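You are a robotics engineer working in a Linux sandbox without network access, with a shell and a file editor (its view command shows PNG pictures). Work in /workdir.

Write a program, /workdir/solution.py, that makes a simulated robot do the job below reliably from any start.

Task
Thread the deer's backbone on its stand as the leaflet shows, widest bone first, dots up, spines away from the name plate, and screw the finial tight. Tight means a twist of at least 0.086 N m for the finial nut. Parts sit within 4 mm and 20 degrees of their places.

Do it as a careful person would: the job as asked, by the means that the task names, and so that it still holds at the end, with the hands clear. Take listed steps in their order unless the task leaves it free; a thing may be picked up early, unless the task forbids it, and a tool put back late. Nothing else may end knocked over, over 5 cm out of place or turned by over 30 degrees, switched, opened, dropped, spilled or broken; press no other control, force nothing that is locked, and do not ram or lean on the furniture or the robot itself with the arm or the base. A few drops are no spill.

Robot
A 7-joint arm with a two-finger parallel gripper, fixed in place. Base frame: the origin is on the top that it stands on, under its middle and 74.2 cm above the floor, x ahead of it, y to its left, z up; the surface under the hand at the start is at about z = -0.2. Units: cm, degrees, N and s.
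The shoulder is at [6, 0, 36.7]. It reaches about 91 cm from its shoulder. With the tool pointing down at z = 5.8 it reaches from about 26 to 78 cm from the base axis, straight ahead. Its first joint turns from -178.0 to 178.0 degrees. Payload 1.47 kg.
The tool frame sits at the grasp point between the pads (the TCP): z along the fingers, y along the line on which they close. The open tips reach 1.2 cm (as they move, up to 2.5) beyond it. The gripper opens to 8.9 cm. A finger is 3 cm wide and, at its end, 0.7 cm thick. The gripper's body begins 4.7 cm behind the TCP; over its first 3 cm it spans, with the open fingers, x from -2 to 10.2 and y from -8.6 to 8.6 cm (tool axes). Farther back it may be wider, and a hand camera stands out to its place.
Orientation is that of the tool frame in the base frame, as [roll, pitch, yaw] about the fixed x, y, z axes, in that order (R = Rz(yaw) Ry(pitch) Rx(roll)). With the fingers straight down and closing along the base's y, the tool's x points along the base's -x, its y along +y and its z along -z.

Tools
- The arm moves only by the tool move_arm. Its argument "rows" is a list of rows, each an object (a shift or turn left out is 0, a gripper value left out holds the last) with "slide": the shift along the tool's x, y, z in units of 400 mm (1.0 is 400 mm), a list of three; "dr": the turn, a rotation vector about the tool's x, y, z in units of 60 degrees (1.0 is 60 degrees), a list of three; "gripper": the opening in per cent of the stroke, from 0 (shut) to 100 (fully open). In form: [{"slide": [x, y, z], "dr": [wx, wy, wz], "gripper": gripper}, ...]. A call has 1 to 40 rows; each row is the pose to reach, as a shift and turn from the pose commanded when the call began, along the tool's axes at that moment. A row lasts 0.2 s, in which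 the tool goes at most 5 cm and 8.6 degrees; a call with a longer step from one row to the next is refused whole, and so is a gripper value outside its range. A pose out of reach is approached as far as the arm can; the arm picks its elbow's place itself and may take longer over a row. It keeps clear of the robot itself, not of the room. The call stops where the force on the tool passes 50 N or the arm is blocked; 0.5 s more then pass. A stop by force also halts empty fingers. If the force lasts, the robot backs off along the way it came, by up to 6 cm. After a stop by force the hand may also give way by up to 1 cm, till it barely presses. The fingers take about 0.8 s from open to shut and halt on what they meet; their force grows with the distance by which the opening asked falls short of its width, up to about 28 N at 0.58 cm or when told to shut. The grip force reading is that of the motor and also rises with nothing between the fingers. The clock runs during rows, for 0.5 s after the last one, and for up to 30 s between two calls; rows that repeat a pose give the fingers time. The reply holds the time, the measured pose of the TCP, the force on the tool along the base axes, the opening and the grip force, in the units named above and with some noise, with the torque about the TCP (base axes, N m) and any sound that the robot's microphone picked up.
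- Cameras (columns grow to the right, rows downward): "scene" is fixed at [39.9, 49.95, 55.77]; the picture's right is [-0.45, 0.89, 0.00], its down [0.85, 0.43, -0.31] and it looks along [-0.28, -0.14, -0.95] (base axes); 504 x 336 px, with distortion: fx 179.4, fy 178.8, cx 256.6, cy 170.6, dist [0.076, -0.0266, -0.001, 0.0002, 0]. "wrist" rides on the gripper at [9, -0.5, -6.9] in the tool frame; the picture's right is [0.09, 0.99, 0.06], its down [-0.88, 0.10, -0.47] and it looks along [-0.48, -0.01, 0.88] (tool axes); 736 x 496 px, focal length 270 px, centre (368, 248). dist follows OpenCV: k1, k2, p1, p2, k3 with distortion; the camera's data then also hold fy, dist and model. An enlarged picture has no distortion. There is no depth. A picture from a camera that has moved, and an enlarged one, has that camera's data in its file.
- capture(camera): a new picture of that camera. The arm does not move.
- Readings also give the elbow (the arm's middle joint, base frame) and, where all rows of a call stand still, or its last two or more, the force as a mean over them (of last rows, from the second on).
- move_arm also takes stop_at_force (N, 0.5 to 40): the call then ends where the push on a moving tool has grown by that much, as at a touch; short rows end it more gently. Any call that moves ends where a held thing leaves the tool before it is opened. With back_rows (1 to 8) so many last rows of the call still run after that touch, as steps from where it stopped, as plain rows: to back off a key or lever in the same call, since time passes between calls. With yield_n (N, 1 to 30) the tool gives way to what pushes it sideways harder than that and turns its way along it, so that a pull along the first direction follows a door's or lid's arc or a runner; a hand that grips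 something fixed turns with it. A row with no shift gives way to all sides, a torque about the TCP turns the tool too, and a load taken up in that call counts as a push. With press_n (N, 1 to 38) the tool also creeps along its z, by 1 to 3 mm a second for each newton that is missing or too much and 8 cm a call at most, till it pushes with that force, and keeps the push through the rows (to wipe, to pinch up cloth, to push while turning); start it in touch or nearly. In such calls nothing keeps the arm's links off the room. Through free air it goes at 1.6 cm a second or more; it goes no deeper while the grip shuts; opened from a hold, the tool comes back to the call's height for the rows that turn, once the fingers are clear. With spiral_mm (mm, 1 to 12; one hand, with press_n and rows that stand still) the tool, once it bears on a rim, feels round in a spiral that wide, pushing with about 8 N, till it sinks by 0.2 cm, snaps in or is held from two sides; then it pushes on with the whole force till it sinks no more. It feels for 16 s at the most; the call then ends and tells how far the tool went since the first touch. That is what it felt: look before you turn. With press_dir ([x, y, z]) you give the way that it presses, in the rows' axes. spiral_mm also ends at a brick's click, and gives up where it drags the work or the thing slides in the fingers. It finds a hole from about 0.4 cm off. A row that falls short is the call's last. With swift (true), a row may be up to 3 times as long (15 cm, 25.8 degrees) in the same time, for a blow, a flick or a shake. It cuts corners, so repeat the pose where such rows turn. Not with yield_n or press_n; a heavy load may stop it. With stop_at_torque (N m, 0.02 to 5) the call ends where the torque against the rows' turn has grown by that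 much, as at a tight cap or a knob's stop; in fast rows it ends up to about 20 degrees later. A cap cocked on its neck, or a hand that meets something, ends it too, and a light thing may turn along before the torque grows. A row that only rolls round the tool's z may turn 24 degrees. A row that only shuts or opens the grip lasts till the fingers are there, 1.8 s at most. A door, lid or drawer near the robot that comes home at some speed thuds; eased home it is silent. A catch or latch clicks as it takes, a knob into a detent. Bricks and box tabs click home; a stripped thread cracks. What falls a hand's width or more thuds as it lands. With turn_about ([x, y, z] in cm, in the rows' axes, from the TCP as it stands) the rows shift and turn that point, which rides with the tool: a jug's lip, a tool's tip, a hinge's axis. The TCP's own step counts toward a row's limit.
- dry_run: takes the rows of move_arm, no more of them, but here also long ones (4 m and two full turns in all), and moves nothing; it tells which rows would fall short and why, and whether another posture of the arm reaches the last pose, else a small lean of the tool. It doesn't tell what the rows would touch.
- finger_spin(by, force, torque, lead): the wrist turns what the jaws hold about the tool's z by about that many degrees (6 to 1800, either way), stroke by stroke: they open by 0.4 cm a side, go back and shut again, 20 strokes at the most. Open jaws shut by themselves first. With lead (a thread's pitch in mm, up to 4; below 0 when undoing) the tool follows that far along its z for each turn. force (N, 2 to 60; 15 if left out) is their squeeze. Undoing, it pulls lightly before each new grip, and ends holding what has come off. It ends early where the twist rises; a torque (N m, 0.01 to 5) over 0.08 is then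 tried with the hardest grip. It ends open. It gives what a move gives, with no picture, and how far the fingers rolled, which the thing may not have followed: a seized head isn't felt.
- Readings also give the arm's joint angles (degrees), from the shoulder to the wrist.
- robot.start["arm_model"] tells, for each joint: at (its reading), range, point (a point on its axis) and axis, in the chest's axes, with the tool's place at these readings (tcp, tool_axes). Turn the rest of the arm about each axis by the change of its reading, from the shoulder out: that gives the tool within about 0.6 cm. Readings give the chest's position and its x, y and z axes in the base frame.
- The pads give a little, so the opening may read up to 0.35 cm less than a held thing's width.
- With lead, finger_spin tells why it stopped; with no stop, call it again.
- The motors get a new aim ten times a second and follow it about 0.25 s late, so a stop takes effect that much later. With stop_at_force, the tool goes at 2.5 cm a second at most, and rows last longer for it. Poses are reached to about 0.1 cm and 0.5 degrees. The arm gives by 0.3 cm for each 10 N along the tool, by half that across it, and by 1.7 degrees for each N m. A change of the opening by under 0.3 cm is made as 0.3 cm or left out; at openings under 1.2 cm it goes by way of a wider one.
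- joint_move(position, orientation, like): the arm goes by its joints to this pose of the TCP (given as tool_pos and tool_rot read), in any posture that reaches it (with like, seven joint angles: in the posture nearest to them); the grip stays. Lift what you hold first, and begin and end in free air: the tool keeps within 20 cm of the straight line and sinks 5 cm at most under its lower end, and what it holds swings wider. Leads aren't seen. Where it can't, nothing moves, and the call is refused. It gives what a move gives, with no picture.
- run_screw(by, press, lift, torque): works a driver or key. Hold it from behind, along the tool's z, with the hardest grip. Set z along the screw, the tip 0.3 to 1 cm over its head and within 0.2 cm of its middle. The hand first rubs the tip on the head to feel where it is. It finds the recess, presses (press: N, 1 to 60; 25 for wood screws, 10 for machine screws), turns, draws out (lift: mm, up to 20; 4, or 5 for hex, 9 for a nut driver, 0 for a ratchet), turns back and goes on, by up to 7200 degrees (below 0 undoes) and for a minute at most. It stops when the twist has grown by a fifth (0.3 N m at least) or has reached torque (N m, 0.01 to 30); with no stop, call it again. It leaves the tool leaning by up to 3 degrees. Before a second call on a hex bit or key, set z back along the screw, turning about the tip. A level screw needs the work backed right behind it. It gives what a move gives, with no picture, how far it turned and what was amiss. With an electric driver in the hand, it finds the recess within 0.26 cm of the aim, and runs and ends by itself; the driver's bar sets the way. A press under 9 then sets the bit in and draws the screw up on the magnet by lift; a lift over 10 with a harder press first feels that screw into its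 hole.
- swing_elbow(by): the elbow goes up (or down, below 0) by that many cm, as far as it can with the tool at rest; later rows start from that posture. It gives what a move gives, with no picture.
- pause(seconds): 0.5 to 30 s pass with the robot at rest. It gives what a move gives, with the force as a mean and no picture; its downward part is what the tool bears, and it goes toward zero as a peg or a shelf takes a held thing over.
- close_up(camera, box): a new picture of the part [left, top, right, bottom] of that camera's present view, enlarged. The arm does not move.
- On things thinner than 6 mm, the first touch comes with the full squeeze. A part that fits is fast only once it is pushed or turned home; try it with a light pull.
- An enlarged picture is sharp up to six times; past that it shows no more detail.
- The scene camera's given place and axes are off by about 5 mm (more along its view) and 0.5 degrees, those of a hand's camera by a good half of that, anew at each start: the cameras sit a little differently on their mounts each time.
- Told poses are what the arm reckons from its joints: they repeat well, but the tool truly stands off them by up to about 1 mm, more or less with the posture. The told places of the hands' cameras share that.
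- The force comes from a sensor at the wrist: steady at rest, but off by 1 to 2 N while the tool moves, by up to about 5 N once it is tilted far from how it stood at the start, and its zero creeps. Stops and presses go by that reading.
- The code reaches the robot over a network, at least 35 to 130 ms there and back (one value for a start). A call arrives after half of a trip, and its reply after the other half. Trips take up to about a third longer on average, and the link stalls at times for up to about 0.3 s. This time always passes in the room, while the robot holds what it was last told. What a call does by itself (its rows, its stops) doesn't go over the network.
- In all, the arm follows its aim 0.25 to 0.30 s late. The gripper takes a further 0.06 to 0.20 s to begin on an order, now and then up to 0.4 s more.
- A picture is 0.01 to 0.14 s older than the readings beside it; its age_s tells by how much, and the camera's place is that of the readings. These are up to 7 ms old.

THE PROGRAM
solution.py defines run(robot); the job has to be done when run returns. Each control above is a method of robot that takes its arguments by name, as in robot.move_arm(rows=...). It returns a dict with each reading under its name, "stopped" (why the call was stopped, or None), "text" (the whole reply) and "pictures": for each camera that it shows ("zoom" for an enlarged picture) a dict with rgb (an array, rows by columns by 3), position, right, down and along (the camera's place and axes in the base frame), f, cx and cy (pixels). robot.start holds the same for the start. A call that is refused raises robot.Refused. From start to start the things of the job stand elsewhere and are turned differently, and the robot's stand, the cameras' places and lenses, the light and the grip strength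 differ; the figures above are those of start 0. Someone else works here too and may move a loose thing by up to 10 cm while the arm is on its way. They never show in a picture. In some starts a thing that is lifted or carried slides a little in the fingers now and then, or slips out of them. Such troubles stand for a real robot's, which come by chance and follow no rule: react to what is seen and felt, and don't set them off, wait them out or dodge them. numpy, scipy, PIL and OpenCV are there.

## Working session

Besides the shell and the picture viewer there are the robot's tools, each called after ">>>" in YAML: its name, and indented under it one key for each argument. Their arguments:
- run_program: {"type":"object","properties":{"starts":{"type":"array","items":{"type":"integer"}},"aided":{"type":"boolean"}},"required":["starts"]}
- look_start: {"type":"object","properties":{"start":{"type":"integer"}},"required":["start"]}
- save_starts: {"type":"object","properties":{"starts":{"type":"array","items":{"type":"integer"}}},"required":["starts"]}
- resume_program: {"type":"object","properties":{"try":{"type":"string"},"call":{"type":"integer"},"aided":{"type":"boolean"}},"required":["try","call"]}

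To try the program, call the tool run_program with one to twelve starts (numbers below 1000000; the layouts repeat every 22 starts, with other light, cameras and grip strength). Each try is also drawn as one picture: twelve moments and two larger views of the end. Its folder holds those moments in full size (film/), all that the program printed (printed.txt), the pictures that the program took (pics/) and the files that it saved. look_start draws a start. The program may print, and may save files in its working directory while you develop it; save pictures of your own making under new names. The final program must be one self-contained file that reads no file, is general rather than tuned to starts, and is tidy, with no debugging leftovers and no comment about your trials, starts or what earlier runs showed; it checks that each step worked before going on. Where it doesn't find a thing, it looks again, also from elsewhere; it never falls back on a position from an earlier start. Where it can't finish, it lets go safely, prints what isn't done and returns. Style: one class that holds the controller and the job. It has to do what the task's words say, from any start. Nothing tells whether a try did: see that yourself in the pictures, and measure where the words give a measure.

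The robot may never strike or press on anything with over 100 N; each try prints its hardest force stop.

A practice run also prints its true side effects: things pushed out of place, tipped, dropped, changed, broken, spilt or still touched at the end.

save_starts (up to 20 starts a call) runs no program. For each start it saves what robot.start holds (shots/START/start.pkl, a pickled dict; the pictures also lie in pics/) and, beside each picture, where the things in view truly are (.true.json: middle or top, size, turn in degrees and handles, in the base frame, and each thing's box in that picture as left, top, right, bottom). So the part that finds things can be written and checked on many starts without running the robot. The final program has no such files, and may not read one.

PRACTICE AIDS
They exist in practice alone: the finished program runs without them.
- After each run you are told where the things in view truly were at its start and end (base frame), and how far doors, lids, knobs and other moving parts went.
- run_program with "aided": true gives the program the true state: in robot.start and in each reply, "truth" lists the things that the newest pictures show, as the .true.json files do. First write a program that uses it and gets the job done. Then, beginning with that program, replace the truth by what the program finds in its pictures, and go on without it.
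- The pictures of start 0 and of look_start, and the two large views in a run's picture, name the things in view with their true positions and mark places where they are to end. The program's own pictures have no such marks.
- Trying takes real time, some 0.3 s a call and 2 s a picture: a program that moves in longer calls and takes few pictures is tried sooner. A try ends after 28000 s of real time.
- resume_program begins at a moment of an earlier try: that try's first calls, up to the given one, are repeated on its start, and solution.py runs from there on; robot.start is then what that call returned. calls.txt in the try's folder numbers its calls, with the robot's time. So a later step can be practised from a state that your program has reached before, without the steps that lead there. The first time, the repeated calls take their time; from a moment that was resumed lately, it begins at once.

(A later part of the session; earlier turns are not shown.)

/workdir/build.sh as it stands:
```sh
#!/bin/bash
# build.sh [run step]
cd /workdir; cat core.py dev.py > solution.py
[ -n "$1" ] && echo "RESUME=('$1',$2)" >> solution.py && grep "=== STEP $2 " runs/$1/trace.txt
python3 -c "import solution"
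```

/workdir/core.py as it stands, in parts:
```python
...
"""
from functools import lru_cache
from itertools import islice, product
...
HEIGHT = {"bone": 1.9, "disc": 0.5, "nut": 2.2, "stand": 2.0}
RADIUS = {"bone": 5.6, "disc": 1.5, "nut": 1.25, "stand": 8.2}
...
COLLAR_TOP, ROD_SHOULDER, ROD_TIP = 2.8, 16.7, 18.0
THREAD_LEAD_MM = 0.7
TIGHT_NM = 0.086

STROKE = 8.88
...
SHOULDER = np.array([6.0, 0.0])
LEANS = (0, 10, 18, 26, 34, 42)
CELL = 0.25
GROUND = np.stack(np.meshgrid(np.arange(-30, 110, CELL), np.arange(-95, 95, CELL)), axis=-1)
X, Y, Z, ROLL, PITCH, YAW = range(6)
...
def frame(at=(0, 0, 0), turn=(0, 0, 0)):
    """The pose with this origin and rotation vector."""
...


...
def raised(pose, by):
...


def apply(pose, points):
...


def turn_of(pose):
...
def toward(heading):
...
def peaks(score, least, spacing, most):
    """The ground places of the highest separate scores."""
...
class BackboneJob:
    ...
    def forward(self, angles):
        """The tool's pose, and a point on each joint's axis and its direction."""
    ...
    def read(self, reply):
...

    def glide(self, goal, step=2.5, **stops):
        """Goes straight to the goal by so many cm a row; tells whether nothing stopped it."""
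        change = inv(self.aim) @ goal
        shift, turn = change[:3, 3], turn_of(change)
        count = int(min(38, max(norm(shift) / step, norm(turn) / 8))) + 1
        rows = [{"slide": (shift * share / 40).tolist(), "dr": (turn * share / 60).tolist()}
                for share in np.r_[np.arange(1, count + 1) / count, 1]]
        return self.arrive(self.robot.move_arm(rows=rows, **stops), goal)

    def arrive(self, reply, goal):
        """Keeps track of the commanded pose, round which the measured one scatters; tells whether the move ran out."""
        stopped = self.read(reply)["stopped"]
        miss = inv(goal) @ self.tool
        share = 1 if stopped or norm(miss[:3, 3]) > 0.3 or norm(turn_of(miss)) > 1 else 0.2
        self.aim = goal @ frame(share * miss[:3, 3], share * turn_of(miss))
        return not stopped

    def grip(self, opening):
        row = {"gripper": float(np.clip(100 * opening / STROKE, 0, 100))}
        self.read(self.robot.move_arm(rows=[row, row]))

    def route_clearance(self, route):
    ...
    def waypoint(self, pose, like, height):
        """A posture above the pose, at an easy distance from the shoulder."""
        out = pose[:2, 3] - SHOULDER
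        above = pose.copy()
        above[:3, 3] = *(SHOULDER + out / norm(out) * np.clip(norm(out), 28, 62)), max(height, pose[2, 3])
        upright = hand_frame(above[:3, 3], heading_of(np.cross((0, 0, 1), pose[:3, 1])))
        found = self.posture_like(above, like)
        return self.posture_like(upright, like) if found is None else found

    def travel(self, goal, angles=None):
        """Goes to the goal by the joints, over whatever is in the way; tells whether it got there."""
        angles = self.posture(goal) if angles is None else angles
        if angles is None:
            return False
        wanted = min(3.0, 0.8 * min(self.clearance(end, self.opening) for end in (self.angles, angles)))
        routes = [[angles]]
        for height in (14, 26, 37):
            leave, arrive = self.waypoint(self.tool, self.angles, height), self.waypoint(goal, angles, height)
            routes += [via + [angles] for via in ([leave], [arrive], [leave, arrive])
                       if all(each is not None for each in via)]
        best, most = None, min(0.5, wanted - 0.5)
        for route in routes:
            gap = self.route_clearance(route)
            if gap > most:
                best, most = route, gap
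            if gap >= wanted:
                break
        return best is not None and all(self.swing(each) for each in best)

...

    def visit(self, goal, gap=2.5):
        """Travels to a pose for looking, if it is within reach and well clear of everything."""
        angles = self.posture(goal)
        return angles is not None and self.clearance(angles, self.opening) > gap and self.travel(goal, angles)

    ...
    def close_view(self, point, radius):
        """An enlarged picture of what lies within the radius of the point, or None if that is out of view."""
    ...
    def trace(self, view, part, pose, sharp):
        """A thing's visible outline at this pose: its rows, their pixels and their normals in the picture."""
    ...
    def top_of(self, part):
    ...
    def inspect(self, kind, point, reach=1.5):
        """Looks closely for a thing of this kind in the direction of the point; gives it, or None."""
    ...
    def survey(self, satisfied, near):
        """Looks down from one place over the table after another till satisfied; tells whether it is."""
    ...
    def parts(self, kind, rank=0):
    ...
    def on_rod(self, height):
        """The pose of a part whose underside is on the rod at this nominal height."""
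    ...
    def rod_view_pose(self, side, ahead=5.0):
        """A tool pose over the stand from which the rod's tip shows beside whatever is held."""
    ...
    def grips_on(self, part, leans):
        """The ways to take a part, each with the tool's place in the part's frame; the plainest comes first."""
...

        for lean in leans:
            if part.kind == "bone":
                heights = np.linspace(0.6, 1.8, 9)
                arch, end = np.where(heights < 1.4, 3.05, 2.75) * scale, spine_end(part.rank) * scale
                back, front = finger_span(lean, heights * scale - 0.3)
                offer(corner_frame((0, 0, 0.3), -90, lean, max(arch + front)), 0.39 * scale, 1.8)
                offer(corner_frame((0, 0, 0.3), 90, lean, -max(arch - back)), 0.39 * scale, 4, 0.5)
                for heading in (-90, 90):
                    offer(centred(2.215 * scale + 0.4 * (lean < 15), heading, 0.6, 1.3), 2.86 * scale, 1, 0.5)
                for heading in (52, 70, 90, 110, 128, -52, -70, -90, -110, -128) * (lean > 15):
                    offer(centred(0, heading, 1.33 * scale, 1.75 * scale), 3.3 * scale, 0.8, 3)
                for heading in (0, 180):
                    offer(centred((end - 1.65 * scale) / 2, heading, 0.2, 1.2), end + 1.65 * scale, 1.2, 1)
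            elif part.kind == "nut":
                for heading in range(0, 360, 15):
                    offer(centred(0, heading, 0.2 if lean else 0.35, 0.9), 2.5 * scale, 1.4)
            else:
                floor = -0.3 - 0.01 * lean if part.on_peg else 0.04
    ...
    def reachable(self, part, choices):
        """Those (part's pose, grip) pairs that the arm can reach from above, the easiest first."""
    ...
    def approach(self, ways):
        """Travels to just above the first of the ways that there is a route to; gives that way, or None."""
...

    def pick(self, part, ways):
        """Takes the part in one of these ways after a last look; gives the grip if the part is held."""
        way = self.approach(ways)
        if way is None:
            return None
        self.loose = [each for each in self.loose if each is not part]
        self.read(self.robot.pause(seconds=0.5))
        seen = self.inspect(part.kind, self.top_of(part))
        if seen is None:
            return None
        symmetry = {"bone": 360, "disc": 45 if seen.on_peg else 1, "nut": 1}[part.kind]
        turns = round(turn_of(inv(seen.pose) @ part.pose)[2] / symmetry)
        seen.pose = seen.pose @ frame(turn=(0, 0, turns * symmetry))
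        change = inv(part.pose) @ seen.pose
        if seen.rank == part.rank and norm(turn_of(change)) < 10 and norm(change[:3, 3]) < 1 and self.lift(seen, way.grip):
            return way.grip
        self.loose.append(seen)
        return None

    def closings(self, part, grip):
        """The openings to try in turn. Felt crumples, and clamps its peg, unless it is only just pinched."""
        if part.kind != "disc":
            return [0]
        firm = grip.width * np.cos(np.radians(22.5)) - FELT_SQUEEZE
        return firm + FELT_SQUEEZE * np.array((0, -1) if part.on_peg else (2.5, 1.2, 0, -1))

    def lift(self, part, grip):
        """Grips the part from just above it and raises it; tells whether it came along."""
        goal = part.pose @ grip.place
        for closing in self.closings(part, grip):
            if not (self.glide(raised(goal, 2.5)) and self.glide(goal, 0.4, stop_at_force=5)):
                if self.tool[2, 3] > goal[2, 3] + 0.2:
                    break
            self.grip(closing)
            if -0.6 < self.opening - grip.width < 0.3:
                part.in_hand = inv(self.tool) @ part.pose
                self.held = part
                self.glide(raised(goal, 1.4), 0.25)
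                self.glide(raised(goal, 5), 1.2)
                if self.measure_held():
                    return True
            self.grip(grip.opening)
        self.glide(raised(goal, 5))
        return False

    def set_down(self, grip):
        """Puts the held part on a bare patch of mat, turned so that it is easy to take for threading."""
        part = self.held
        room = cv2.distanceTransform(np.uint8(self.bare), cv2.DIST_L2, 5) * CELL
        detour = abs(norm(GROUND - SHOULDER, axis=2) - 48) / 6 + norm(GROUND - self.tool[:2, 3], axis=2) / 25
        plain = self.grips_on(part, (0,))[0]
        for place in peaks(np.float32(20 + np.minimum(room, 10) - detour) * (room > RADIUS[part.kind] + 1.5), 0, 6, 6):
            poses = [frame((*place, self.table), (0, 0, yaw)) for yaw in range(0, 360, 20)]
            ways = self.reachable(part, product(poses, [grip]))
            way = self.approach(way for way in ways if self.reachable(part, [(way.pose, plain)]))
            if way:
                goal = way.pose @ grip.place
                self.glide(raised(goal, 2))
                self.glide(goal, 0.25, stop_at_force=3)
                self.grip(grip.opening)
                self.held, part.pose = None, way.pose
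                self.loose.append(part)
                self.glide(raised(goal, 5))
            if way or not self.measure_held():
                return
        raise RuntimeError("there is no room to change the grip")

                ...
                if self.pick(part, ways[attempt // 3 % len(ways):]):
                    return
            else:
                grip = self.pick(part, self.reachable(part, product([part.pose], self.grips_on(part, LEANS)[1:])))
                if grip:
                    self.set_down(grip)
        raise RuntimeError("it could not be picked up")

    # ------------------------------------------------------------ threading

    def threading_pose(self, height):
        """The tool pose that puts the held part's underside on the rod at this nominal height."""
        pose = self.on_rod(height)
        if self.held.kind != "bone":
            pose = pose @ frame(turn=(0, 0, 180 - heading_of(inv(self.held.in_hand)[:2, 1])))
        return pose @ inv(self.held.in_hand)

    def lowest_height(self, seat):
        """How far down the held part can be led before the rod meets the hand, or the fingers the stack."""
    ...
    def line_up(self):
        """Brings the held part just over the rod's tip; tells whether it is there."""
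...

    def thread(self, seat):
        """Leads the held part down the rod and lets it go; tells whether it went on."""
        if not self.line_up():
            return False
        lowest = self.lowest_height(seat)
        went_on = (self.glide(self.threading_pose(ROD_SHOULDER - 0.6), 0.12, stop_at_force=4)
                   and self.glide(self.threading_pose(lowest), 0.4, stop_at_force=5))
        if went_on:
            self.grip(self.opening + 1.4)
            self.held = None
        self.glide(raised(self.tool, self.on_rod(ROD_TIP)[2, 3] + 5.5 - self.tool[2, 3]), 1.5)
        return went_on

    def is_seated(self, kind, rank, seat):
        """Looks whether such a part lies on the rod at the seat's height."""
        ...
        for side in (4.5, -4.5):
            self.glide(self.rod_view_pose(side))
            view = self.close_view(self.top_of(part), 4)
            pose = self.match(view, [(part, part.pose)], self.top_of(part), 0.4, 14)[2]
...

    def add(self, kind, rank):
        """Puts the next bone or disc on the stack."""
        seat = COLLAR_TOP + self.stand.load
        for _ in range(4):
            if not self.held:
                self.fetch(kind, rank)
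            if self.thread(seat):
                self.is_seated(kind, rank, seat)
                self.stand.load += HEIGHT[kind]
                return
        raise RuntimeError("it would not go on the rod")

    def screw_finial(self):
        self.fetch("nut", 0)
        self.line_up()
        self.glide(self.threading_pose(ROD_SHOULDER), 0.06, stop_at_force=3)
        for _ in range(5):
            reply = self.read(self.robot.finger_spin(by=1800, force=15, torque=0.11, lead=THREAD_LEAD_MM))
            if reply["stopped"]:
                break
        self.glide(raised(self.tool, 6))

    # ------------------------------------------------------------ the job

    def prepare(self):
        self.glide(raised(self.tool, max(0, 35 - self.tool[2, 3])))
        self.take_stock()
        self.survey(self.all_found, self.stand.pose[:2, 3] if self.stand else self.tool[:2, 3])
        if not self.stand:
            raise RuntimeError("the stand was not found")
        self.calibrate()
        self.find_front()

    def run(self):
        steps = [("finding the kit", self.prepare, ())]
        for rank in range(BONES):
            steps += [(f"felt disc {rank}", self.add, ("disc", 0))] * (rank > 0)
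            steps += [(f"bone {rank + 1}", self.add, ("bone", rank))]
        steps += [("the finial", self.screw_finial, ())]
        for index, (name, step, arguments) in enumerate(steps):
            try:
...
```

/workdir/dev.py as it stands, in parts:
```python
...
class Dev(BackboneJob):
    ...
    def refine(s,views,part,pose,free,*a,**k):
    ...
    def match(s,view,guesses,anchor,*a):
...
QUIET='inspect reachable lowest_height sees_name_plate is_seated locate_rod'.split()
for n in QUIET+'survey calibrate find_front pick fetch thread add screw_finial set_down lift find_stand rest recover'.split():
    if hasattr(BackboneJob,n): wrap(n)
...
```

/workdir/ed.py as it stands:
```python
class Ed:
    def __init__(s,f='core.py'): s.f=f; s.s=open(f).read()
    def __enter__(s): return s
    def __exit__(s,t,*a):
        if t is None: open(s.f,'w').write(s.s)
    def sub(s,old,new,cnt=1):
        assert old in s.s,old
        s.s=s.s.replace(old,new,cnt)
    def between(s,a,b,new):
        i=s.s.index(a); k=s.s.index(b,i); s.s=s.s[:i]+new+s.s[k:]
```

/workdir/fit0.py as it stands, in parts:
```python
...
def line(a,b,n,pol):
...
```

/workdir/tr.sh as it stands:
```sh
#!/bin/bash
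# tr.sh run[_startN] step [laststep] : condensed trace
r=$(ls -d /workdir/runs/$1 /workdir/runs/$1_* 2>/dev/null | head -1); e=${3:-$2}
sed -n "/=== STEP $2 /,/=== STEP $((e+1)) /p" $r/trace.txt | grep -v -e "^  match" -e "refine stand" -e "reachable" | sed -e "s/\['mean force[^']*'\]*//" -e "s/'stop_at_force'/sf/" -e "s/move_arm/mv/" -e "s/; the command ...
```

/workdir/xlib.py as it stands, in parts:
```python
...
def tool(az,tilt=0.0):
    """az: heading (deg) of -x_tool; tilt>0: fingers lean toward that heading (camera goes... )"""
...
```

View /workdir/v/a.png

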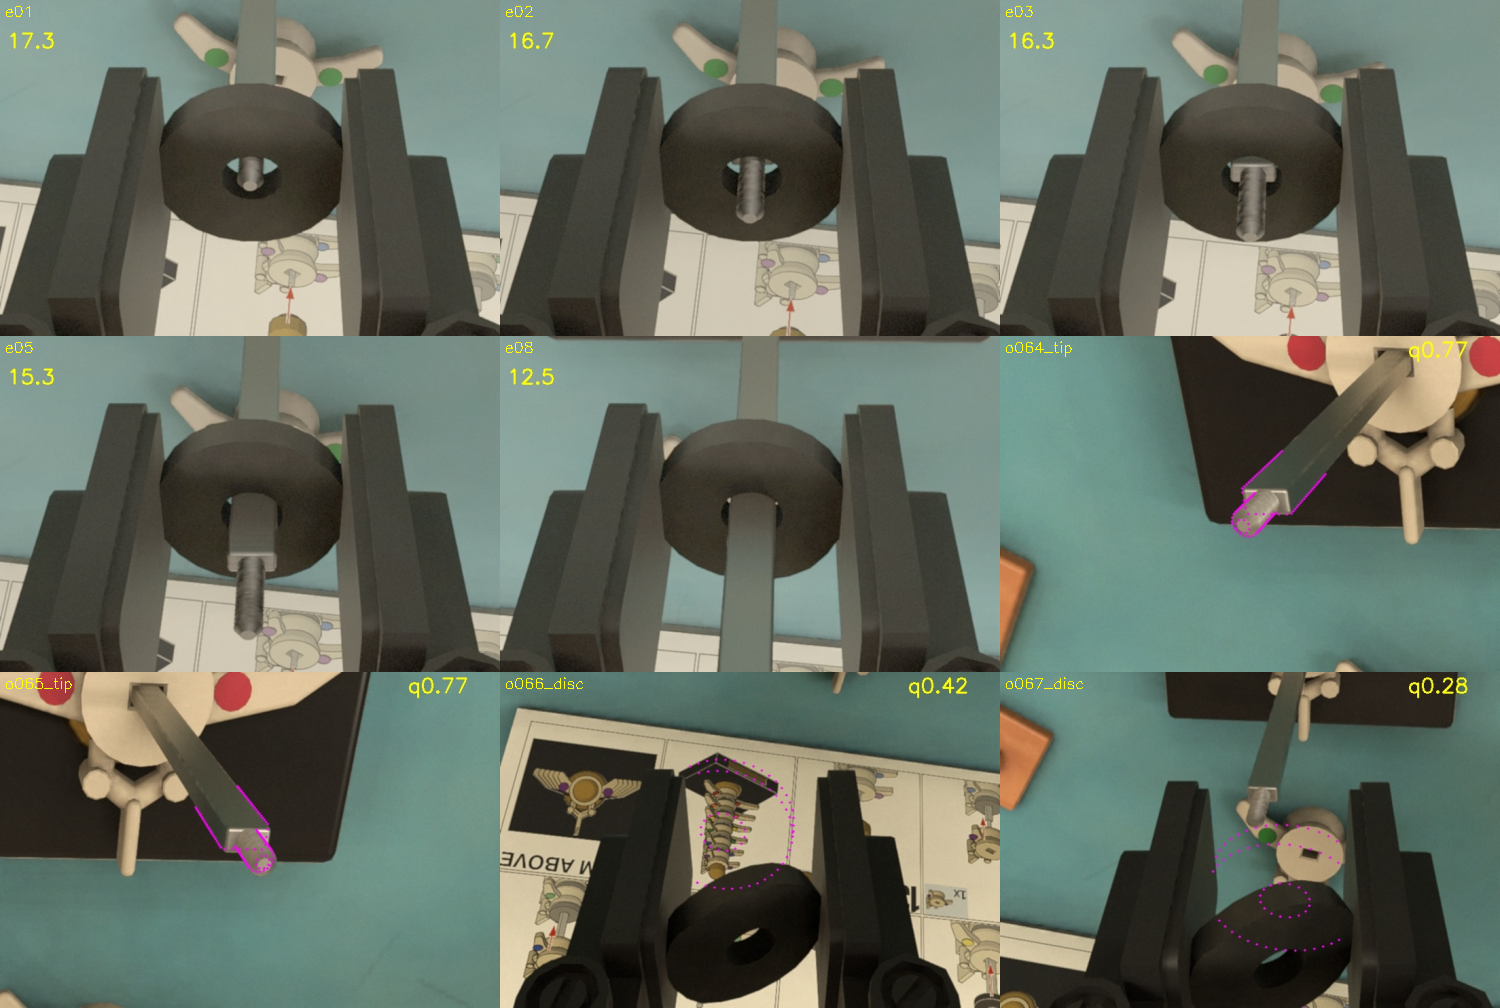

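```bash
cd /workdir
cat > /tmp/e.py <<'EOF'
from ed import Ed
with Ed() as e:
    e.between('    def glide(self', '    def grip(self', '''    def glide(self, goal, step=2.5, **stops):
        """Goes straight to the goal by so many cm a row; tells whether it got there."""
        change = inv(self.aim) @ goal
        shift, turn = change[:3, 3], turn_of(change)
        count = int(min(38, max(norm(shift) / step, norm(turn) / 8))) + 1
        return self.follow([self.aim @ frame(shift * share, turn * share) for share in np.arange(1, count + 1) / count], **stops)

    def follow(self, poses, **stops):
        changes = [inv(self.aim) @ pose for pose in poses + poses[-1:]]
        rows = [{"slide": (change[:3, 3] / 40).tolist(), "dr": (turn_of(change) / 60).tolist()} for change in changes]
        return self.arrive(self.robot.move_arm(rows=rows, **stops), poses[-1])

    def arrive(self, reply, goal):
        """Keeps track of the commanded pose, round which the measured one scatters; tells whether the goal was reached."""
        stopped = self.read(reply)["stopped"]
        miss = inv(goal) @ self.tool
        share = 1 if stopped or norm(miss[:3, 3]) > 0.3 or norm(turn_of(miss)) > 1 else 0.2
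        self.aim = goal @ frame(share * miss[:3, 3], share * turn_of(miss))
        return not stopped and norm(miss[:3, 3]) < 0.6 and norm(turn_of(miss)) < 3

''')
    e.sub("np.clip(norm(out), 28, 62)","np.clip(norm(out), 33, 62)")
    e.between('        best, most = None, min(0.5, wanted - 0.5)', '    def visit(', '''        for least, route in product((wanted, wanted / 2, min(0.5, wanted - 0.5)), routes):
            if self.route_clearance(route) >= least:
                with suppress(self.robot.Refused):
                    return all(self.swing(each) for each in route)
        return False

    def swing(self, angles, splits=3):
        """Turns the joints evenly to these angles, in parts that keep the tool near a straight line.

        Close to the robot's body a joint move may be refused; a nearly straight way is then gone by rows."""
        pose, halfway = self.forward(angles)[0], (self.angles + angles) / 2
        middle = self.forward(halfway)[0][:3, 3]
        bow = norm(middle - (pose + self.tool)[:3, 3] / 2)
        if splits and (bow > 14 or middle[2] < min(pose[2, 3], self.tool[2, 3]) - 3):
            return self.swing(halfway, splits - 1) and self.swing(angles, splits - 1)
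        orientation = Rotation.from_matrix(pose[:3, :3]).as_euler("xyz", degrees=True)
        try:
            reply = self.robot.joint_move(position=pose[:3, 3].tolist(), orientation=orientation.tolist(),
                                          like=angles.tolist())
        except self.robot.Refused:
            if bow > 5 or norm(turn_of(inv(self.tool) @ pose)) > 45:
                raise
            return self.glide(pose, stop_at_force=10)
        return self.arrive(reply, pose)

''')
    e.sub("from functools import","from contextlib import suppress\nfrom functools import")
    e.between("                for heading in (-90, 90):\n", "                for heading in (52,", "")
    e.between('    def pick(self', '        way = self.approach(ways)', '''    def pick(self, part, ways):
        """Takes the part in one of these ways after a last look; tells whether it is held."""
''')
    e.between("        if way is None:\n            return None\n        self.loose", "    def closings(", '''        if way is None:
            return False
        self.loose = [each for each in self.loose if each is not part]
        self.read(self.robot.pause(seconds=0.5))
        seen = self.inspect(part.kind, self.top_of(part))
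        if seen is None:
            return False
        symmetry = {"bone": 360, "disc": 45 if seen.on_peg else 1, "nut": 1}[part.kind]
        turns = round(turn_of(inv(seen.pose) @ part.pose)[2] / symmetry)
        seen.pose = seen.pose @ frame(turn=(0, 0, turns * symmetry))
        change = inv(part.pose) @ seen.pose
        if seen.rank == part.rank and norm(turn_of(change)) < 10 and norm(change[:3, 3]) < 1 and self.lift(seen, way.grip):
            return True
        self.loose.append(seen)
        return False

''')
    e.between("    def lift(self", "    # ------------------------------------------------------------ threading", '''    def lift(self, part, grip):
        """Grips the part from just above it and raises it; tells whether it came along."""
        goal = part.pose @ grip.place
        self.glide(raised(goal, 2.5))
        self.glide(goal, 0.4, stop_at_force=5)
        for closing in self.closings(part, grip):
            if self.tool[2, 3] > goal[2, 3] + 0.2:
                break
            self.grip(closing)
            self.held, part.grip, part.in_hand = part, grip, inv(self.tool) @ part.pose
            if self.feels_held():
                self.glide(raised(goal, 1.4), 0.25)
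                self.glide(raised(goal, 5), 1.2)
                if self.measure_held() if part.kind == "disc" else self.feels_held():
                    return True
                if self.feels_held():
                    self.glide(goal, 0.4, stop_at_force=3)
            self.let_go()
        self.glide(raised(goal, 5))
        return False

    def feels_held(self):
        return self.opening > 0.1 and -0.6 < self.opening - self.held.grip.width < 0.3

    def let_go(self):
        self.grip(max(self.held.grip.opening, self.opening + 1))
        self.held = None

    def measure_held(self):
        """Measures how the part sits in the fingers; tells whether it could."""
        part = self.held
        if not self.feels_held():
            return False
        view = self.close_view(apply(self.tool @ part.in_hand, (0, 0, HEIGHT[part.kind] / 2)), 3.2)
        last = view.tool @ part.in_hand
        free = (X, Y, Z, ROLL, PITCH, YAW)[:5 + (part.kind == "bone")]
        fits = [self.refine([view], part, last, free, (0.15, 0.08, 0.05))]
        if fits[0][1] < 0.75:
            slid = self.match(view, [(part, last)], apply(last, (0, 0, HEIGHT[part.kind])), 1.0, 12)[2]
            fits.append(self.refine([view], part, slid, free, (0.25, 0.15, 0.08, 0.05)))
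        pose, quality = max(fits, key=lambda fit: fit[1])
        if quality > 0.6:
            part.in_hand = inv(view.tool) @ pose
        return quality > 0.6

    def set_down(self):
        """Puts the held part on a bare patch of mat, turned so that it is easy to take for threading."""
        part, grip = self.held, self.held.grip
        room = cv2.distanceTransform(np.uint8(self.bare), cv2.DIST_L2, 5) * CELL
        detour = abs(norm(GROUND - SHOULDER, axis=2) - 48) / 6 + norm(GROUND - self.tool[:2, 3], axis=2) / 25
        plain = self.grips_on(part, (0,))[0]
        for place in peaks(np.float32(20 + np.minimum(room, 10) - detour) * (room > RADIUS[part.kind] + 1.5), 0, 6, 6):
            if self.opening < 0.1:
                return self.let_go()
            poses = [frame((*place, self.table + 0.4 * part.on_peg), (0, 0, yaw)) for yaw in range(0, 360, 20)]
            ways = self.reachable(part, product(poses, [grip]))
            way = self.approach(way for way in ways if self.reachable(part, [(way.pose, plain)]))
            if way:
                goal = way.pose @ grip.place
                self.glide(goal, 0.25, stop_at_force=3)
                self.let_go()
                part.pose = way.pose
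                self.loose.append(part)
                return self.glide(raised(goal, 5))
        raise RuntimeError("there is no room to put it down")

    def fetch(self, kind, rank):
        """Gets a part of this kind into the hand in a grip fit for threading, by way of another grip if need be."""
        if self.held and not self.measure_held():
            self.set_down()
        for attempt in range(10):
            if self.held:
                return
            if not self.parts(kind, rank):
                self.grip(STROKE)
                if not self.survey(lambda: bool(self.parts(kind, rank)), self.tool[:2, 3]):
                    raise RuntimeError("it was not found")
            part = min(self.parts(kind, rank), key=lambda each: abs(norm(each.pose[:2, 3] - SHOULDER) - 48))
            fit = {"bone": self.grips_on(part, (0,))[:1], "nut": self.grips_on(part, (0,)), "disc": self.grips_on(part, LEANS)}
            ways = self.reachable(part, product([part.pose], fit[kind]))
            if ways and (attempt % 4 < 3 or kind == "disc"):
                self.pick(part, ways[attempt // 3 % len(ways):])
            elif self.pick(part, self.reachable(part, product([part.pose], self.grips_on(part, LEANS)[1:]))):
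                self.set_down()
        if not self.held:
            raise RuntimeError("it could not be picked up")

''')
    e.between("    def thread(self", "    def is_seated(", '''    def withdraw(self):
        """Lifts the hand straight up till it is clear of the rod."""
        self.glide(raised(self.aim, max(0, self.on_rod(ROD_TIP)[2, 3] + 5.5 - self.tool[2, 3])), 1.5)

    def pass_shoulder(self):
        """Leads the held part over the stud onto the flat rod; tells whether it went on without catching.

        Felt has no chamfer to guide it, so it is circled a little; where it catches, it slides up in the fingers."""
        if self.held.kind == "bone":
            return self.glide(self.threading_pose(ROD_SHOULDER - 0.6), 0.12, stop_at_force=4)
        before = self.held.in_hand
        self.glide(self.threading_pose(ROD_SHOULDER + 0.1), 0.2, stop_at_force=4)
        heights = np.linspace(ROD_SHOULDER, ROD_SHOULDER - 0.4, 16)
        circling = [frame((*0.08 * toward(50 * index), 0)) @ self.threading_pose(height) for index, height in enumerate(heights)]
        self.follow(circling + [self.threading_pose(ROD_SHOULDER - 0.7)], stop_at_force=5)
        return self.measure_held() and norm((self.held.in_hand - before)[:3, 3]) < 0.3

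    def thread(self, seat):
        """Leads the held part down the rod and lets it go there; tells whether it did."""
        if not self.line_up():
            return False
        led = self.pass_shoulder() and self.glide(self.threading_pose(self.lowest_height(seat)), 0.4, stop_at_force=5)
        if led or self.held.kind == "disc" or not self.feels_held():
            self.let_go()
        self.withdraw()
        return not self.held

''')
    e.between("    def add(self", "    # ------------------------------------------------------------ the job", '''    def add(self, kind, rank):
        """Puts the next bone or disc on the stack."""
        seat = COLLAR_TOP + self.stand.load
        for _ in range(6):
            self.fetch(kind, rank)
            if self.thread(seat) and self.is_seated(kind, rank, seat):
                self.stand.load += HEIGHT[kind]
                return
        raise RuntimeError("it would not go on the rod")

    # ------------------------------------------------------------ the finial

    def held_height(self):
        return (inv(self.stand.pose) @ self.tool @ self.held.in_hand)[2, 3] / self.scale

    def start_finial(self):
        """Sets the held nut over the stud, down to where its thread begins; tells whether it went on."""
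        if not self.line_up():
            return False
        self.glide(self.threading_pose(ROD_SHOULDER + 0.3), 0.05, stop_at_force=3)
        if self.held_height() > ROD_TIP - 0.45:
            self.follow([self.aim], press_n=8, spiral_mm=3)
        if self.held_height() > ROD_TIP - 0.45 or not self.feels_held():
            self.withdraw()
            return False
        return True

    def tighten(self):
        """Spins the nut down and lets it go; tells whether the twist rose to what was asked."""
        for _ in range(6):
            reply = self.read(self.robot.finger_spin(by=1800, force=15, torque=TWIST_NM, lead=THREAD_LEAD_MM))
            if reply["stopped"]:
                break
        self.aim = self.tool
        self.let_go()
        self.withdraw()
        return "torque asked" in str(reply["stopped"])

    def screw_finial(self):
        for _ in range(4):
            self.fetch("nut", 0)
            if self.start_finial() and self.tighten():
                self.is_seated("nut", 0, COLLAR_TOP + self.stand.load)
                return
        raise RuntimeError("it could not be screwed tight")

''')
    e.sub("TIGHT_NM = 0.086","TWIST_NM = 0.15")
    e.sub("            self.glide(self.rod_view_pose(side))\n            view = self.close_view(self.top_of(part), 4)","            self.travel(self.rod_view_pose(side))\n            view = self.close_view(self.top_of(part), 4)")
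with Ed('dev.py') as e:
    e.sub("find_stand rest recover","pass_shoulder start_finial tighten find_stand rest recover")
EOF
PYTHONPATH=. python3 /tmp/e.py && ./build.sh && cat > sm.sh <<'EOF'
#!/bin/bash
# sm.sh RUNNO : the unusual events of each try
for d in /workdir/runs/$1*; do echo "## $(basename $d)"; awk '/^=== STEP/{s=$3} /STOP|heard|REFUSED|held False|^< (thread|is_seated|pick|pass_shoulder|locate_rod|survey|tighten|start_finial) False|^> set_down|^> survey/{l=$0; sub(/; the commanded.*/,"",l); sub(/\{.position.*\}/,"",l); sub(/the force on the tool changed.*/,"force",l); sub(/\[.mean force[^\]]*\]./,"",l); sub(/ \([0-9.]*s\)/,"",l); gsub(/ +/," ",l); print s": "substr(l,1,200)}' $d/trace.txt | uniq -c | sed 's/^ *1 //' | head -${N:-25}; done
EOF
chmod +x sm.sh
```

```text
(no output)
```

>>> run_program:
  starts: [0,1,2,3,4,5]

```text
start 0: the program ran to its end; ended at 732 s after 458 calls; force stops 0; side effects: none; picture: runs/021_start0/film.png
truly, at the start (base frame, cm): red-dotted vertebra middle [44.9, 51.7, 0.7], turned 103.0 degrees; felt disc middle [41.6, 18.4, 1.7], turned -94.0 degrees; orange-dotted vertebra middle [17.4, 18.4, 0.7], turned -139.0 degrees; felt disc middle [41.3, 13.3, 1.7], turned -94.0 degrees; yellow-dotted vertebra middle [28.0, 25.6, 0.7], turned -70.0 degrees; felt disc middle [40.9, 8.3, 1.7], turned -94.0 degrees; green-dotted vertebra middle [28.7, 67.4, 0.7], turned 40.0 degrees; felt disc middle [40.6, 3.2, 1.7], turned -94.0 degrees; blue-dotted vertebra middle [45.5, 69.1, 0.7], turned -92.0 degrees; felt disc middle [40.3, -1.8, 1.7], turned -94.0 degrees; purple-dotted vertebra middle [23.1, 40.0, 0.7], turned 37.0 degrees; finial nut middle [34.3, 50.9, 0.8], turned -45.0 degrees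; backbone stand middle [34.9, 35.7, 8.5], turned -103.0 degrees
truly, at the end (base frame, cm): red-dotted vertebra middle [36.3, 35.3, 3.6], turned -105.0 degrees; orange-dotted vertebra middle [36.3, 35.4, 5.9], turned -103.0 degrees; yellow-dotted vertebra middle [36.2, 35.5, 8.3], turned -103.0 degrees; green-dotted vertebra middle [36.1, 35.4, 10.6], turned -103.0 degrees; blue-dotted vertebra middle [36.0, 35.5, 12.9], turned -103.0 degrees; purple-dotted vertebra middle [36.0, 35.5, 15.3], turned -104.0 degrees; finial nut middle [34.9, 35.7, 17.3], turned -76.0 degrees; backbone stand middle [34.9, 35.7, 8.5], turned -103.0 degrees; backbone leaflet middle [62.2, 31.4, 13.3], turned -102.0 degrees; disc board middle [40.9, 8.3, 1.0], turned -94.0 degrees
The backbone is threaded and the finial is tight.
real 1628 s

start 1: the program ran to its end; ended at 825 s after 527 calls; force stops 0; side effects: none; picture: runs/021_start1/film.png
truly, at the start (base frame, cm): red-dotted vertebra middle [51.3, -34.2, 0.1], turned 99.0 degrees; felt disc middle [56.2, -17.1, 1.1], turned -34.0 degrees; orange-dotted vertebra middle [56.0, -9.0, 0.1], turned 153.0 degrees; felt disc middle [60.4, -19.9, 1.1], turned -34.0 degrees; yellow-dotted vertebra middle [21.2, 20.0, 0.1], turned -60.0 degrees; felt disc middle [64.5, -22.8, 1.1], turned -34.0 degrees; green-dotted vertebra middle [36.2, -3.8, 0.1], turned 31.0 degrees; felt disc middle [68.7, -25.6, 1.1], turned -34.0 degrees; blue-dotted vertebra middle [18.0, -7.8, 0.1], turned 85.0 degrees; felt disc middle [72.8, -28.4, 1.1], turned -34.0 degrees; purple-dotted vertebra middle [38.5, -23.7, 0.1], turned 118.0 degrees; finial nut middle [70.1, -41.9, 0.3], turned 134.0 degrees; backbone leaflet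 middle [64.2, 10.6, 12.2], turned -53.0 degrees; backbone stand middle [45.4, -13.0, 7.9], turned -45.0 degrees; disc board middle [64.5, -22.8, 0.4], turned -34.0 degrees
truly, at the end (base frame, cm): red-dotted vertebra middle [46.4, -12.0, 3.0], turned -46.0 degrees; orange-dotted vertebra middle [46.4, -12.1, 5.3], turned -45.0 degrees; yellow-dotted vertebra middle [46.3, -12.1, 7.6], turned -45.0 degrees; green-dotted vertebra middle [46.2, -12.2, 9.9], turned -45.0 degrees; blue-dotted vertebra middle [46.3, -12.2, 12.3], turned -45.0 degrees; felt disc middle [45.4, -13.0, 13.4], turned -112.0 degrees; purple-dotted vertebra middle [46.2, -12.3, 14.6], turned -45.0 degrees; finial nut middle [45.4, -13.0, 16.5], turned 23.0 degrees; backbone stand middle [45.4, -13.0, 7.9], turned -45.0 degrees; backbone leaflet middle [64.2, 10.6, 12.2], turned -53.0 degrees; disc board middle [64.5, -22.8, 0.4], turned -34.0 degrees
The backbone is threaded and the finial is tight.
real 1984 s

start 2: the program ran to its end; ended at 777 s after 496 calls; force stops 0; side effects: none; picture: runs/021_start2/film.png
truly, at the start (base frame, cm): red-dotted vertebra middle [70.0, -20.0, 0.9], turned -75.0 degrees; felt disc middle [35.3, -42.7, 1.9], turned 171.0 degrees; orange-dotted vertebra middle [33.5, -25.1, 0.9], turned 58.0 degrees; felt disc middle [30.2, -41.9, 1.9], turned 171.0 degrees; yellow-dotted vertebra middle [83.7, -3.1, 0.9], turned -173.0 degrees; felt disc middle [25.1, -41.1, 1.9], turned 171.0 degrees; green-dotted vertebra middle [51.7, -11.9, 0.9], turned -90.0 degrees; felt disc middle [20.0, -40.2, 1.9], turned 171.0 degrees; blue-dotted vertebra middle [85.6, -20.8, 0.9], turned -165.0 degrees; felt disc middle [14.9, -39.4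, 1.9], turned 171.0 degrees; purple-dotted vertebra middle [32.3, -11.2, 0.9], turned -109.0 degrees; finial nut middle [17.3, -24.1, 1.0], turned 97.0 degrees; disc board middle [25.1, -41.1, 1.2], turned 171.0 degrees; backbone stand middle [51.1, -24.3, 8.9], turned -144.0 degrees
truly, at the end (base frame, cm): red-dotted vertebra middle [52.0, -25.5, 3.9], turned -144.0 degrees; orange-dotted vertebra middle [52.0, -25.5, 6.2], turned -144.0 degrees; yellow-dotted vertebra middle [51.9, -25.4, 8.6], turned -144.0 degrees; green-dotted vertebra middle [51.9, -25.3, 11.0], turned -144.0 degrees; blue-dotted vertebra middle [51.8, -25.3, 13.4], turned -144.0 degrees; purple-dotted vertebra middle [51.8, -25.2, 15.8], turned -144.0 degrees; finial nut middle [51.1, -24.3, 17.8], turned -19.0 degrees; backbone stand middle [51.1, -24.3, 8.9], turned -144.0 degrees; backbone leaflet middle [65.9, -52.7, 14.2], turned -172.0 degrees; disc board middle [25.1, -41.1, 1.2], turned 171.0 degrees
The backbone is threaded and the finial is tight.
real 1932 s

start 3: the program ran to its end; ended at 706 s after 414 calls; force stops 0; side effects: none; picture: runs/021_start3/film.png
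truly, at the start (base frame, cm): red-dotted vertebra middle [29.5, -53.9, 0.5], turned 26.0 degrees; felt disc middle [39.8, -38.7, 1.4], turned -55.0 degrees; orange-dotted vertebra middle [19.6, -4.0, 0.5], turned 51.0 degrees; felt disc middle [42.8, -42.8, 1.4], turned -55.0 degrees; yellow-dotted vertebra middle [17.0, -24.2, 0.5], turned -164.0 degrees; felt disc middle [45.7, -47.0, 1.4], turned -55.0 degrees; green-dotted vertebra middle [38.8, -62.4, 0.5], turned 69.0 degrees; felt disc middle [48.7, -51.1, 1.4], turned -55.0 degrees; blue-dotted vertebra middle [34.3, -31.8, 0.5], turned 96.0 degrees; felt disc middle [51.6, -55.3, 1.4], turned -55.0 degrees; purple-dotted vertebra middle [3.8, -32.4, 0.5], turned -165.0 degrees; finial nut middle [37.1, -46.6, 0.6], turned -123.0 degrees; backbone stand middle [26.3, -37.8, 8.3], turned -52.0 degrees; backbone leaflet middle [49.2, -20.4, 13.2], turned -55.0 degrees; disc board middle [45.7, -47.0, 0.8], turned -55.0 degrees
truly, at the end (base frame, cm): red-dotted vertebra middle [27.4, -36.9, 3.4], turned -52.0 degrees; orange-dotted vertebra middle [27.4, -37.0, 5.7], turned -52.0 degrees; yellow-dotted vertebra middle [27.3, -37.0, 8.1], turned -52.0 degrees; green-dotted vertebra middle [27.2, -37.0, 10.4], turned -52.0 degrees; blue-dotted vertebra middle [27.2, -37.1, 12.8], turned -52.0 degrees; felt disc middle [26.2, -37.8, 14.0], turned -119.0 degrees; purple-dotted vertebra middle [27.1, -37.1, 15.1], turned -52.0 degrees; finial nut middle [26.3, -37.8, 17.1], turned -84.0 degrees; backbone stand middle [26.3, -37.8, 8.3], turned -52.0 degrees; backbone leaflet middle [49.2, -20.4, 13.2], turned -55.0 degrees; disc board middle [45.7, -47.0, 0.8], turned -55.0 degrees
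The backbone is threaded and the finial is tight.
real 1782 s

start 4: the program ran to its end; ended at 516 s after 495 calls; force stops 0; side effects: none; picture: runs/021_start4/film.png
truly, at the start (base frame, cm): red-dotted vertebra middle [42.2, 13.7, 0.6], turned 178.0 degrees; felt disc middle [60.7, 0.9, 1.6], turned -44.0 degrees; orange-dotted vertebra middle [33.4, 25.9, 0.6], turned -22.0 degrees; felt disc middle [64.3, -2.6, 1.6], turned -44.0 degrees; yellow-dotted vertebra middle [66.1, -25.7, 0.6], turned 7.0 degrees; felt disc middle [68.0, -6.1, 1.6], turned -44.0 degrees; green-dotted vertebra middle [42.3, -20.4, 0.6], turned -67.0 degrees; felt disc middle [71.7, -9.6, 1.6], turned -44.0 degrees; blue-dotted vertebra middle [16.9, 13.0, 0.6], turned 129.0 degrees; felt disc middle [75.3, -13.1, 1.6], turned -44.0 degrees; purple-dotted vertebra middle [33.9, 37.6, 0.6], turned 61.0 degrees; finial nut middle [32.7, -5.1, 0.8], turned -91.0 degrees; backbone stand middle [47.7, -4.5, 8.5], turned -75.0 degrees; disc board middle [68.0, -6.1, 1.0], turned -44.0 degrees
truly, at the end (base frame, cm): red-dotted vertebra middle [49.1, -4.1, 3.5], turned -75.0 degrees; orange-dotted vertebra middle [49.0, -4.1, 5.9], turned -75.0 degrees; yellow-dotted vertebra middle [49.0, -4.2, 8.2], turned -75.0 degrees; green-dotted vertebra middle [48.9, -4.2, 10.6], turned -75.0 degrees; felt disc middle [47.7, -4.5, 11.7], turned -142.0 degrees; blue-dotted vertebra middle [16.9, 13.0, 0.6], turned 129.0 degrees; felt disc middle [75.3, -13.1, 1.6], turned -44.0 degrees; purple-dotted vertebra middle [33.9, 37.6, 0.6], turned 61.0 degrees; finial nut middle [32.7, -5.1, 0.8], turned -91.0 degrees; backbone stand middle [47.7, -4.5, 8.5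], turned -75.0 degrees
Stopped at bone 5: it could not be picked up. Not done: bone 5, felt disc 5, bone 6, the finial.
real 640 s

start 5: the program ran to its end; ended at 752 s after 432 calls; force stops 0; side effects: none; picture: runs/021_start5/film.png
truly, at the start (base frame, cm): red-dotted vertebra middle [55.6, 6.3, 0.3], turned 73.0 degrees; felt disc middle [64.5, -5.1, 1.2], turned -50.0 degrees; orange-dotted vertebra middle [64.5, -24.3, 0.3], turned 142.0 degrees; felt disc middle [67.7, -8.9, 1.2], turned -50.0 degrees; yellow-dotted vertebra middle [41.4, -13.5, 0.3], turned -9.0 degrees; felt disc middle [71.0, -12.8, 1.2], turned -50.0 degrees; green-dotted vertebra middle [40.0, 16.0, 0.3], turned 54.0 degrees; felt disc middle [74.2, -16.6, 1.2], turned -50.0 degrees; blue-dotted vertebra middle [24.9, 1.6, 0.3], turned 107.0 degrees; felt disc middle [77.4, -20.4, 1.2], turned -50.0 degrees; purple-dotted vertebra middle [24.4, 30.9, 0.3], turned 58.0 degrees; finial nut middle [82.1, -26.7, 0.4], turned 26.0 degrees; backbone stand middle [46.1, 0.1, 8.0], turned -39.0 degrees
truly, at the end (base frame, cm): red-dotted vertebra middle [47.0, 1.2, 3.2], turned -38.0 degrees; orange-dotted vertebra middle [47.0, 1.2, 5.5], turned -39.0 degrees; yellow-dotted vertebra middle [46.9, 1.1, 7.8], turned -39.0 degrees; green-dotted vertebra middle [46.8, 1.1, 10.1], turned -39.0 degrees; blue-dotted vertebra middle [46.8, 1.1, 12.4], turned -39.0 degrees; purple-dotted vertebra middle [46.7, 1.0, 14.7], turned -39.0 degrees; finial nut middle [46.1, 0.1, 16.7], turned -96.0 degrees; backbone stand middle [46.1, 0.1, 8.0], turned -39.0 degrees; backbone leaflet middle [71.7, 16.1, 11.7], turned -33.0 degrees; disc board middle [71.0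, -12.8, 0.6], turned -50.0 degrees
The backbone is threaded and the finial is tight.
real 1905 s
```

```bash
cd /workdir; cp core.py keep/core_v2.py; ./sm.sh 021; W=330 ./tr.sh 021_start0 13 | tail -22
```

```text
## 021_start0
: > survey [35.35 35.51]
4:  REFUSED joint_move it found no way there; nothing moved
4: < pick False
4: > survey [19.79 15.7 ]
5: held False ([-0.074, 0.0, 2.19], 'axis', array([-0.69, 0.43]))
5: < pass_shoulder False
6: > set_down
8: > set_down
8:  #281 t350.9 move_arm 22 {'stop_at_force': 3} [8.63, 49.85, 2.83] F [-0.1, 0.3, 0.5] Tz 0.02 w 0.4 25.6 STOP stopped in row 22: force
10: > set_down
13:  #451 t586.6 move_arm 27 {'stop_at_force': 3} [34.97, 35.74, 19.5] F [0.2, 1.5, -1.5] Tz 0.02 w 2.4 28.2 STOP stopped in row 20: force
13:  #453 t725.4 finger_spin {'by': 1800, 'force': 15, 'torque': 0.15, 'lead': 0.7} [34.9, 35.7, 19.1] F [0.2, -0.4, 0.5] Tz 0.03 w 3.52 0.2 STOP the twist at the wrist rose to the torque asked for , 'fin
## 021_start1
: > survey [ 45.63 -12.79]
6:  #198 t237.8 move_arm 19 {'stop_at_force': 4} [48.7, -9.83, 18.14] F [-0.4, 0.1, 0.1] Tz 0.0 w 0.41 25.7 STOP stopped in row 17: force
6: < pass_shoulder False
6: < thread False
8: > set_down
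8:  #256 t322.2 move_arm 22 {'stop_at_force': 3} [36.86, 31.74, 2.03] F [0.0, 0.3, 0.6] Tz 0.0 w 0.41 25.5 STOP stopped in row 22: force
10: > set_down
10:  #322 t413.9 joint_move [24.93, -15.75, 9.9] F [0.9, 0.5, 0.8] Tz 0.07 w 0.0 19.2 q [ 33 16 -62 154 8 43 152] STOP the held thing left the tool
10: < pick False
10: > survey [ 36.01 -40.35]
      2 10: > set_down
12:  #440 t572.0 joint_move [35.54, -25.26, 26.01] F [0.2, 0.3, 0.3] Tz 0.01 w 0.0 22.9 q [-41 -10 0 140 0 50 -69] STOP the held thing left the tool
12: < locate_rod False
12: < thread False
12: held False ([4.409, 0.003, 2.788], 'axis', array([-0., -0.]))
12: > set_down
12: > survey [ 35.54 -25.26]
13: > set_down
13:  #521 t665.4 move_arm 27 {'stop_at_force': 3} [45.53, -12.98, 18.79] F [0.5, -1.0, -0.4] Tz 0.01 w 2.37 28.3 STOP stopped in row 21: force
13:  #523 t819.9 finger_spin {'by': 1800, 'force': 15, 'torque': 0.15, 'lead': 0.7} [45.46, -13.05, 18.06] F [0.3, 0.6, 0.8] Tz 0.0 w 3.49 0.1 STOP the twist at the wrist rose to the torque asked for , 'f
## 021_start2
: > survey [ 51.58 -24.35]
2:  #75 t69.8 move_arm 7 [72.97, -19.39, 4.0] F [0.1, 0.2, -0.1] Tz 0.01 w 0.0 19.0 STOP stopped in row 7: the held thing left the tool
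2: < pick False
3:  #127 t143.9 move_arm 12 {'stop_at_force': 5} [51.03, -24.33, 16.02] F [-1.0, -1.6, 0.0] Tz 0.0 w 2.73 1.0 STOP stopped in row 7: force
5: < pass_shoulder False
6: > set_down
7: held False ([-0.067, -0.078, 2.186], 'axis', array([-1.03, -0.17]))
7: < pass_shoulder False
10: > set_down
12:  REFUSED joint_move it found no way there; nothing moved
12:  #383 t510.9 move_arm 9 {'stop_at_force': 10} [35.69, -12.47, 10.7] F [0.4, 0.0, 0.1] Tz 0.01 w 0.0 17.7 STOP stopped in row 2: the held thing left the tool
12: < locate_rod False
12: < thread False
12: held False ([4.566, -0.051, 2.873], 'axis', array([0. , 0.1]))
12: > set_down
12: > survey [ 35.67 -12.47]
12:  #422 t550.2 move_arm 20 {'stop_at_force': 4} [53.85, -28.1, 19.3] F [0.3, 0.1, -0.2] Tz 0.01 w 0.38 21.8 STOP stopped in row 16: force
12: < pass_shoulder False
12: < thread False
12:  #435 t562.5 move_arm 20 {'stop_at_force': 4} [53.77, -28.14, 19.32] F [0.3, 0.0, -0.3] Tz 0.01 w 0.38 21.5 STOP stopped in row 20: force
12: < pass_shoulder False
12: < thread False
12:  #448 t574.8 move_arm 20 {'stop_at_force': 4} [53.78, -28.09, 19.32] F [0.5, 0.1, -0.1] Tz 0.01 w 0.38 22.3 STOP stopped in row 19: force
12: < pass_shoulder False
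12: < thread False
## 021_start3
: > survey [ 25.87 -37.84]
4: > set_down
4:  #126 t159.2 move_arm 21 {'stop_at_force': 3} [14.17, -47.33, 3.56] F [0.7, -0.1, 1.0] Tz 0.02 w 3.08 24.0 STOP stopped in row 21: force
5: < pass_shoulder False
7:  #232 t310.7 move_arm 12 {'stop_at_force': 5} [26.36, -37.77, 14.87] F [-0.2, 1.7, -0.5] Tz 0.0 w 2.64 1.2 STOP stopped in row 8: force
9: < pass_shoulder False
10: > set_down
10:  #302 t408.2 move_arm 21 {'stop_at_force': 3} [14.28, -47.16, 3.52] F [0.6, 0.5, 0.0] Tz 0.04 w 3.08 25.1 STOP stopped in row 21: force
11:  #354 t480.5 move_arm 4 {'stop_at_force': 5} [26.76, -37.78, 16.54] F [0.4, 0.3, 0.9] Tz 0.01 w 2.68 1.3 STOP stopped in row 4: force
13:  #407 t545.6 move_arm 27 {'stop_at_force': 3} [26.28, -37.74, 19.13] F [-0.7, -1.0, -0.4] Tz -0.01 w 2.44 25.1 STOP stopped in row 23: force
13:  #410 t701.9 finger_spin {'by': 1800, 'force': 15, 'torque': 0.15, 'lead': 0.7} [26.21, -37.81, 18.55] F [0.6, -0.1, -0.2] Tz 0.0 w 3.63 0.1 STOP the twist at the wrist rose to the torque asked for , 
## 021_start4
: > survey [47.96 -4.76]
5:  #177 t219.6 move_arm 12 {'stop_at_force': 5} [47.52, -4.55, 14.37] F [1.0, -1.9, 0.1] Tz -0.02 w 2.65 1.7 STOP stopped in row 11: force
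10: < pick False
10: > survey [17.54 13.65]
10: < pick False
10: > survey [17.63 13.62]
10: < pick False
10: > survey [17.68 13.6 ]
10: < pick False
10: > survey [17.52 13.51]
10: < pick False
10: > survey [17.66 13.51]
10: < pick False
10: > survey [17.65 13.51]
10: < pick False
10: > survey [17.61 13.45]
10: < pick False
10: > survey [17.64 13.47]
10: < pick False
10: > survey [17.67 13.51]
10: < pick False
## 021_start5
: > survey [45.94 0.54]
8:  #244 t300.3 move_arm 16 {'stop_at_force': 5} [48.99, 3.69, 12.41] F [-0.1, 0.0, 1.0] Tz 0.02 w 0.39 25.5 STOP stopped in row 16: force
8: < thread False
10: > set_down
      2 10:  REFUSED joint_move it found no way there; nothing moved
10:  #305 t395.4 move_arm 21 {'stop_at_force': 3} [44.74, 31.93, 2.6] F [-0.1, 0.2, 0.2] Tz 0.0 w 0.39 25.4 STOP stopped in row 21: force
13: > set_down
13:  #423 t553.9 move_arm 26 {'stop_at_force': 3} [46.15, 0.19, 18.98] F [0.3, 1.0, -1.6] Tz 0.02 w 2.35 28.1 STOP stopped in row 18: force
13:  #426 t745.5 finger_spin {'by': 1800, 'force': 15, 'torque': 0.15, 'lead': 0.7} [46.17, 0.17, 18.47] F [0.2, -0.6, -0.4] Tz 0.0 w 3.47 0.0 STOP the twist at the wrist rose to the torque asked for , 'f
   #444 t578.2 mv 5  [38.71, 30.2, 24.77] F [0.0, -0.1, -0.3] Tz 0.03 w 2.4 27.5  
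  refine tip pic[165, 166] q0.80 [34.94 35.74 -0.09] yaw -104.2 d [-0.02 -0.    0.07]
< locate_rod True (8.6s)
  refine nut pic[167] q0.86 [38.67 30.21 21.94] yaw 0.6 d [-0.02 -0.01  0.06]
held True ([0.032, -0.001, 2.831], 'axis', array([0.35, 0.11]))
   #447 t579.9 mv 4  [34.99, 35.75, 23.11] F [0.1, -0.4, 0.0] Tz 0.02 w 2.4 27.3  
   #448 t580.9 mv 2  [35.0, 35.77, 20.63] F [0.0, -0.3, 0.1] Tz 0.02 w 2.4 28.0  
  refine nut pic[168] q0.92 [34.93 35.81 17.77] yaw 1.0 d [ 0.  0. -0.]
held True ([0.031, 0.001, 2.831], 'axis', array([0.41, 0.3 ]))
   #450 t582.1 mv 2  [35.04, 35.76, 20.46] F [-0.1, -0.5, -0.1] Tz 0.01 w 2.4 27.7  
   #451 t586.6 mv 27 {sf: 3} [34.97, 35.74, 19.5] F [0.2, 1.5, -1.5] Tz 0.02 w 2.4 28.2 STOP stopped in row 20: the force on the tool changed by as much as was asked
< start_finial True (37.0s)
> tighten
   #452 t648.7 finger_spin  {'by': 1800, 'force': 15, 'torque': 0.15, 'lead': 0.7} [34.89, 35.71, 19.27] F [-0.1, -0.4, 0.2] Tz 0.03 w 3.6 0.0  , 'fingers rolled: 1180.0', 'strokes: 7']
   #453 t725.4 finger_spin  {'by': 1800, 'force': 15, 'torque': 0.15, 'lead': 0.7} [34.9, 35.7, 19.1] F [0.2, -0.4, 0.5] Tz 0.03 w 3.52 0.2 STOP the twist at the wrist rose to the torque asked for , 'fingers rolled: 1006.0', 'strokes: 8', 'stopped: the twist at the wrist rose to the torque asked for']
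   #454 t726.6 mv 2  [34.9, 35.7, 19.1] F [0.4, -0.2, 0.4] Tz 0.03 w 4.51 0.1  
   #455 t728.0 mv 4  [34.89, 35.71, 22.86] F [0.3, -0.2, 0.3] Tz 0.02 w 4.51 0.1  
< tighten True (946.3s)
   #456 t732.3 joint_move   [40.91, 38.91, 24.82] F [0.4, -0.7, 0.4] Tz 0.03 w 4.51 0.0 q [  44   15    4  112   -1   53 -117]  
  refine nut pic[169] q0.89 [34.92 35.77 16.32] yaw -104.2 d [-0.03  0.03  0.26]
< is_seated True (3.4s)
< screw_finial None (998.5s)
```

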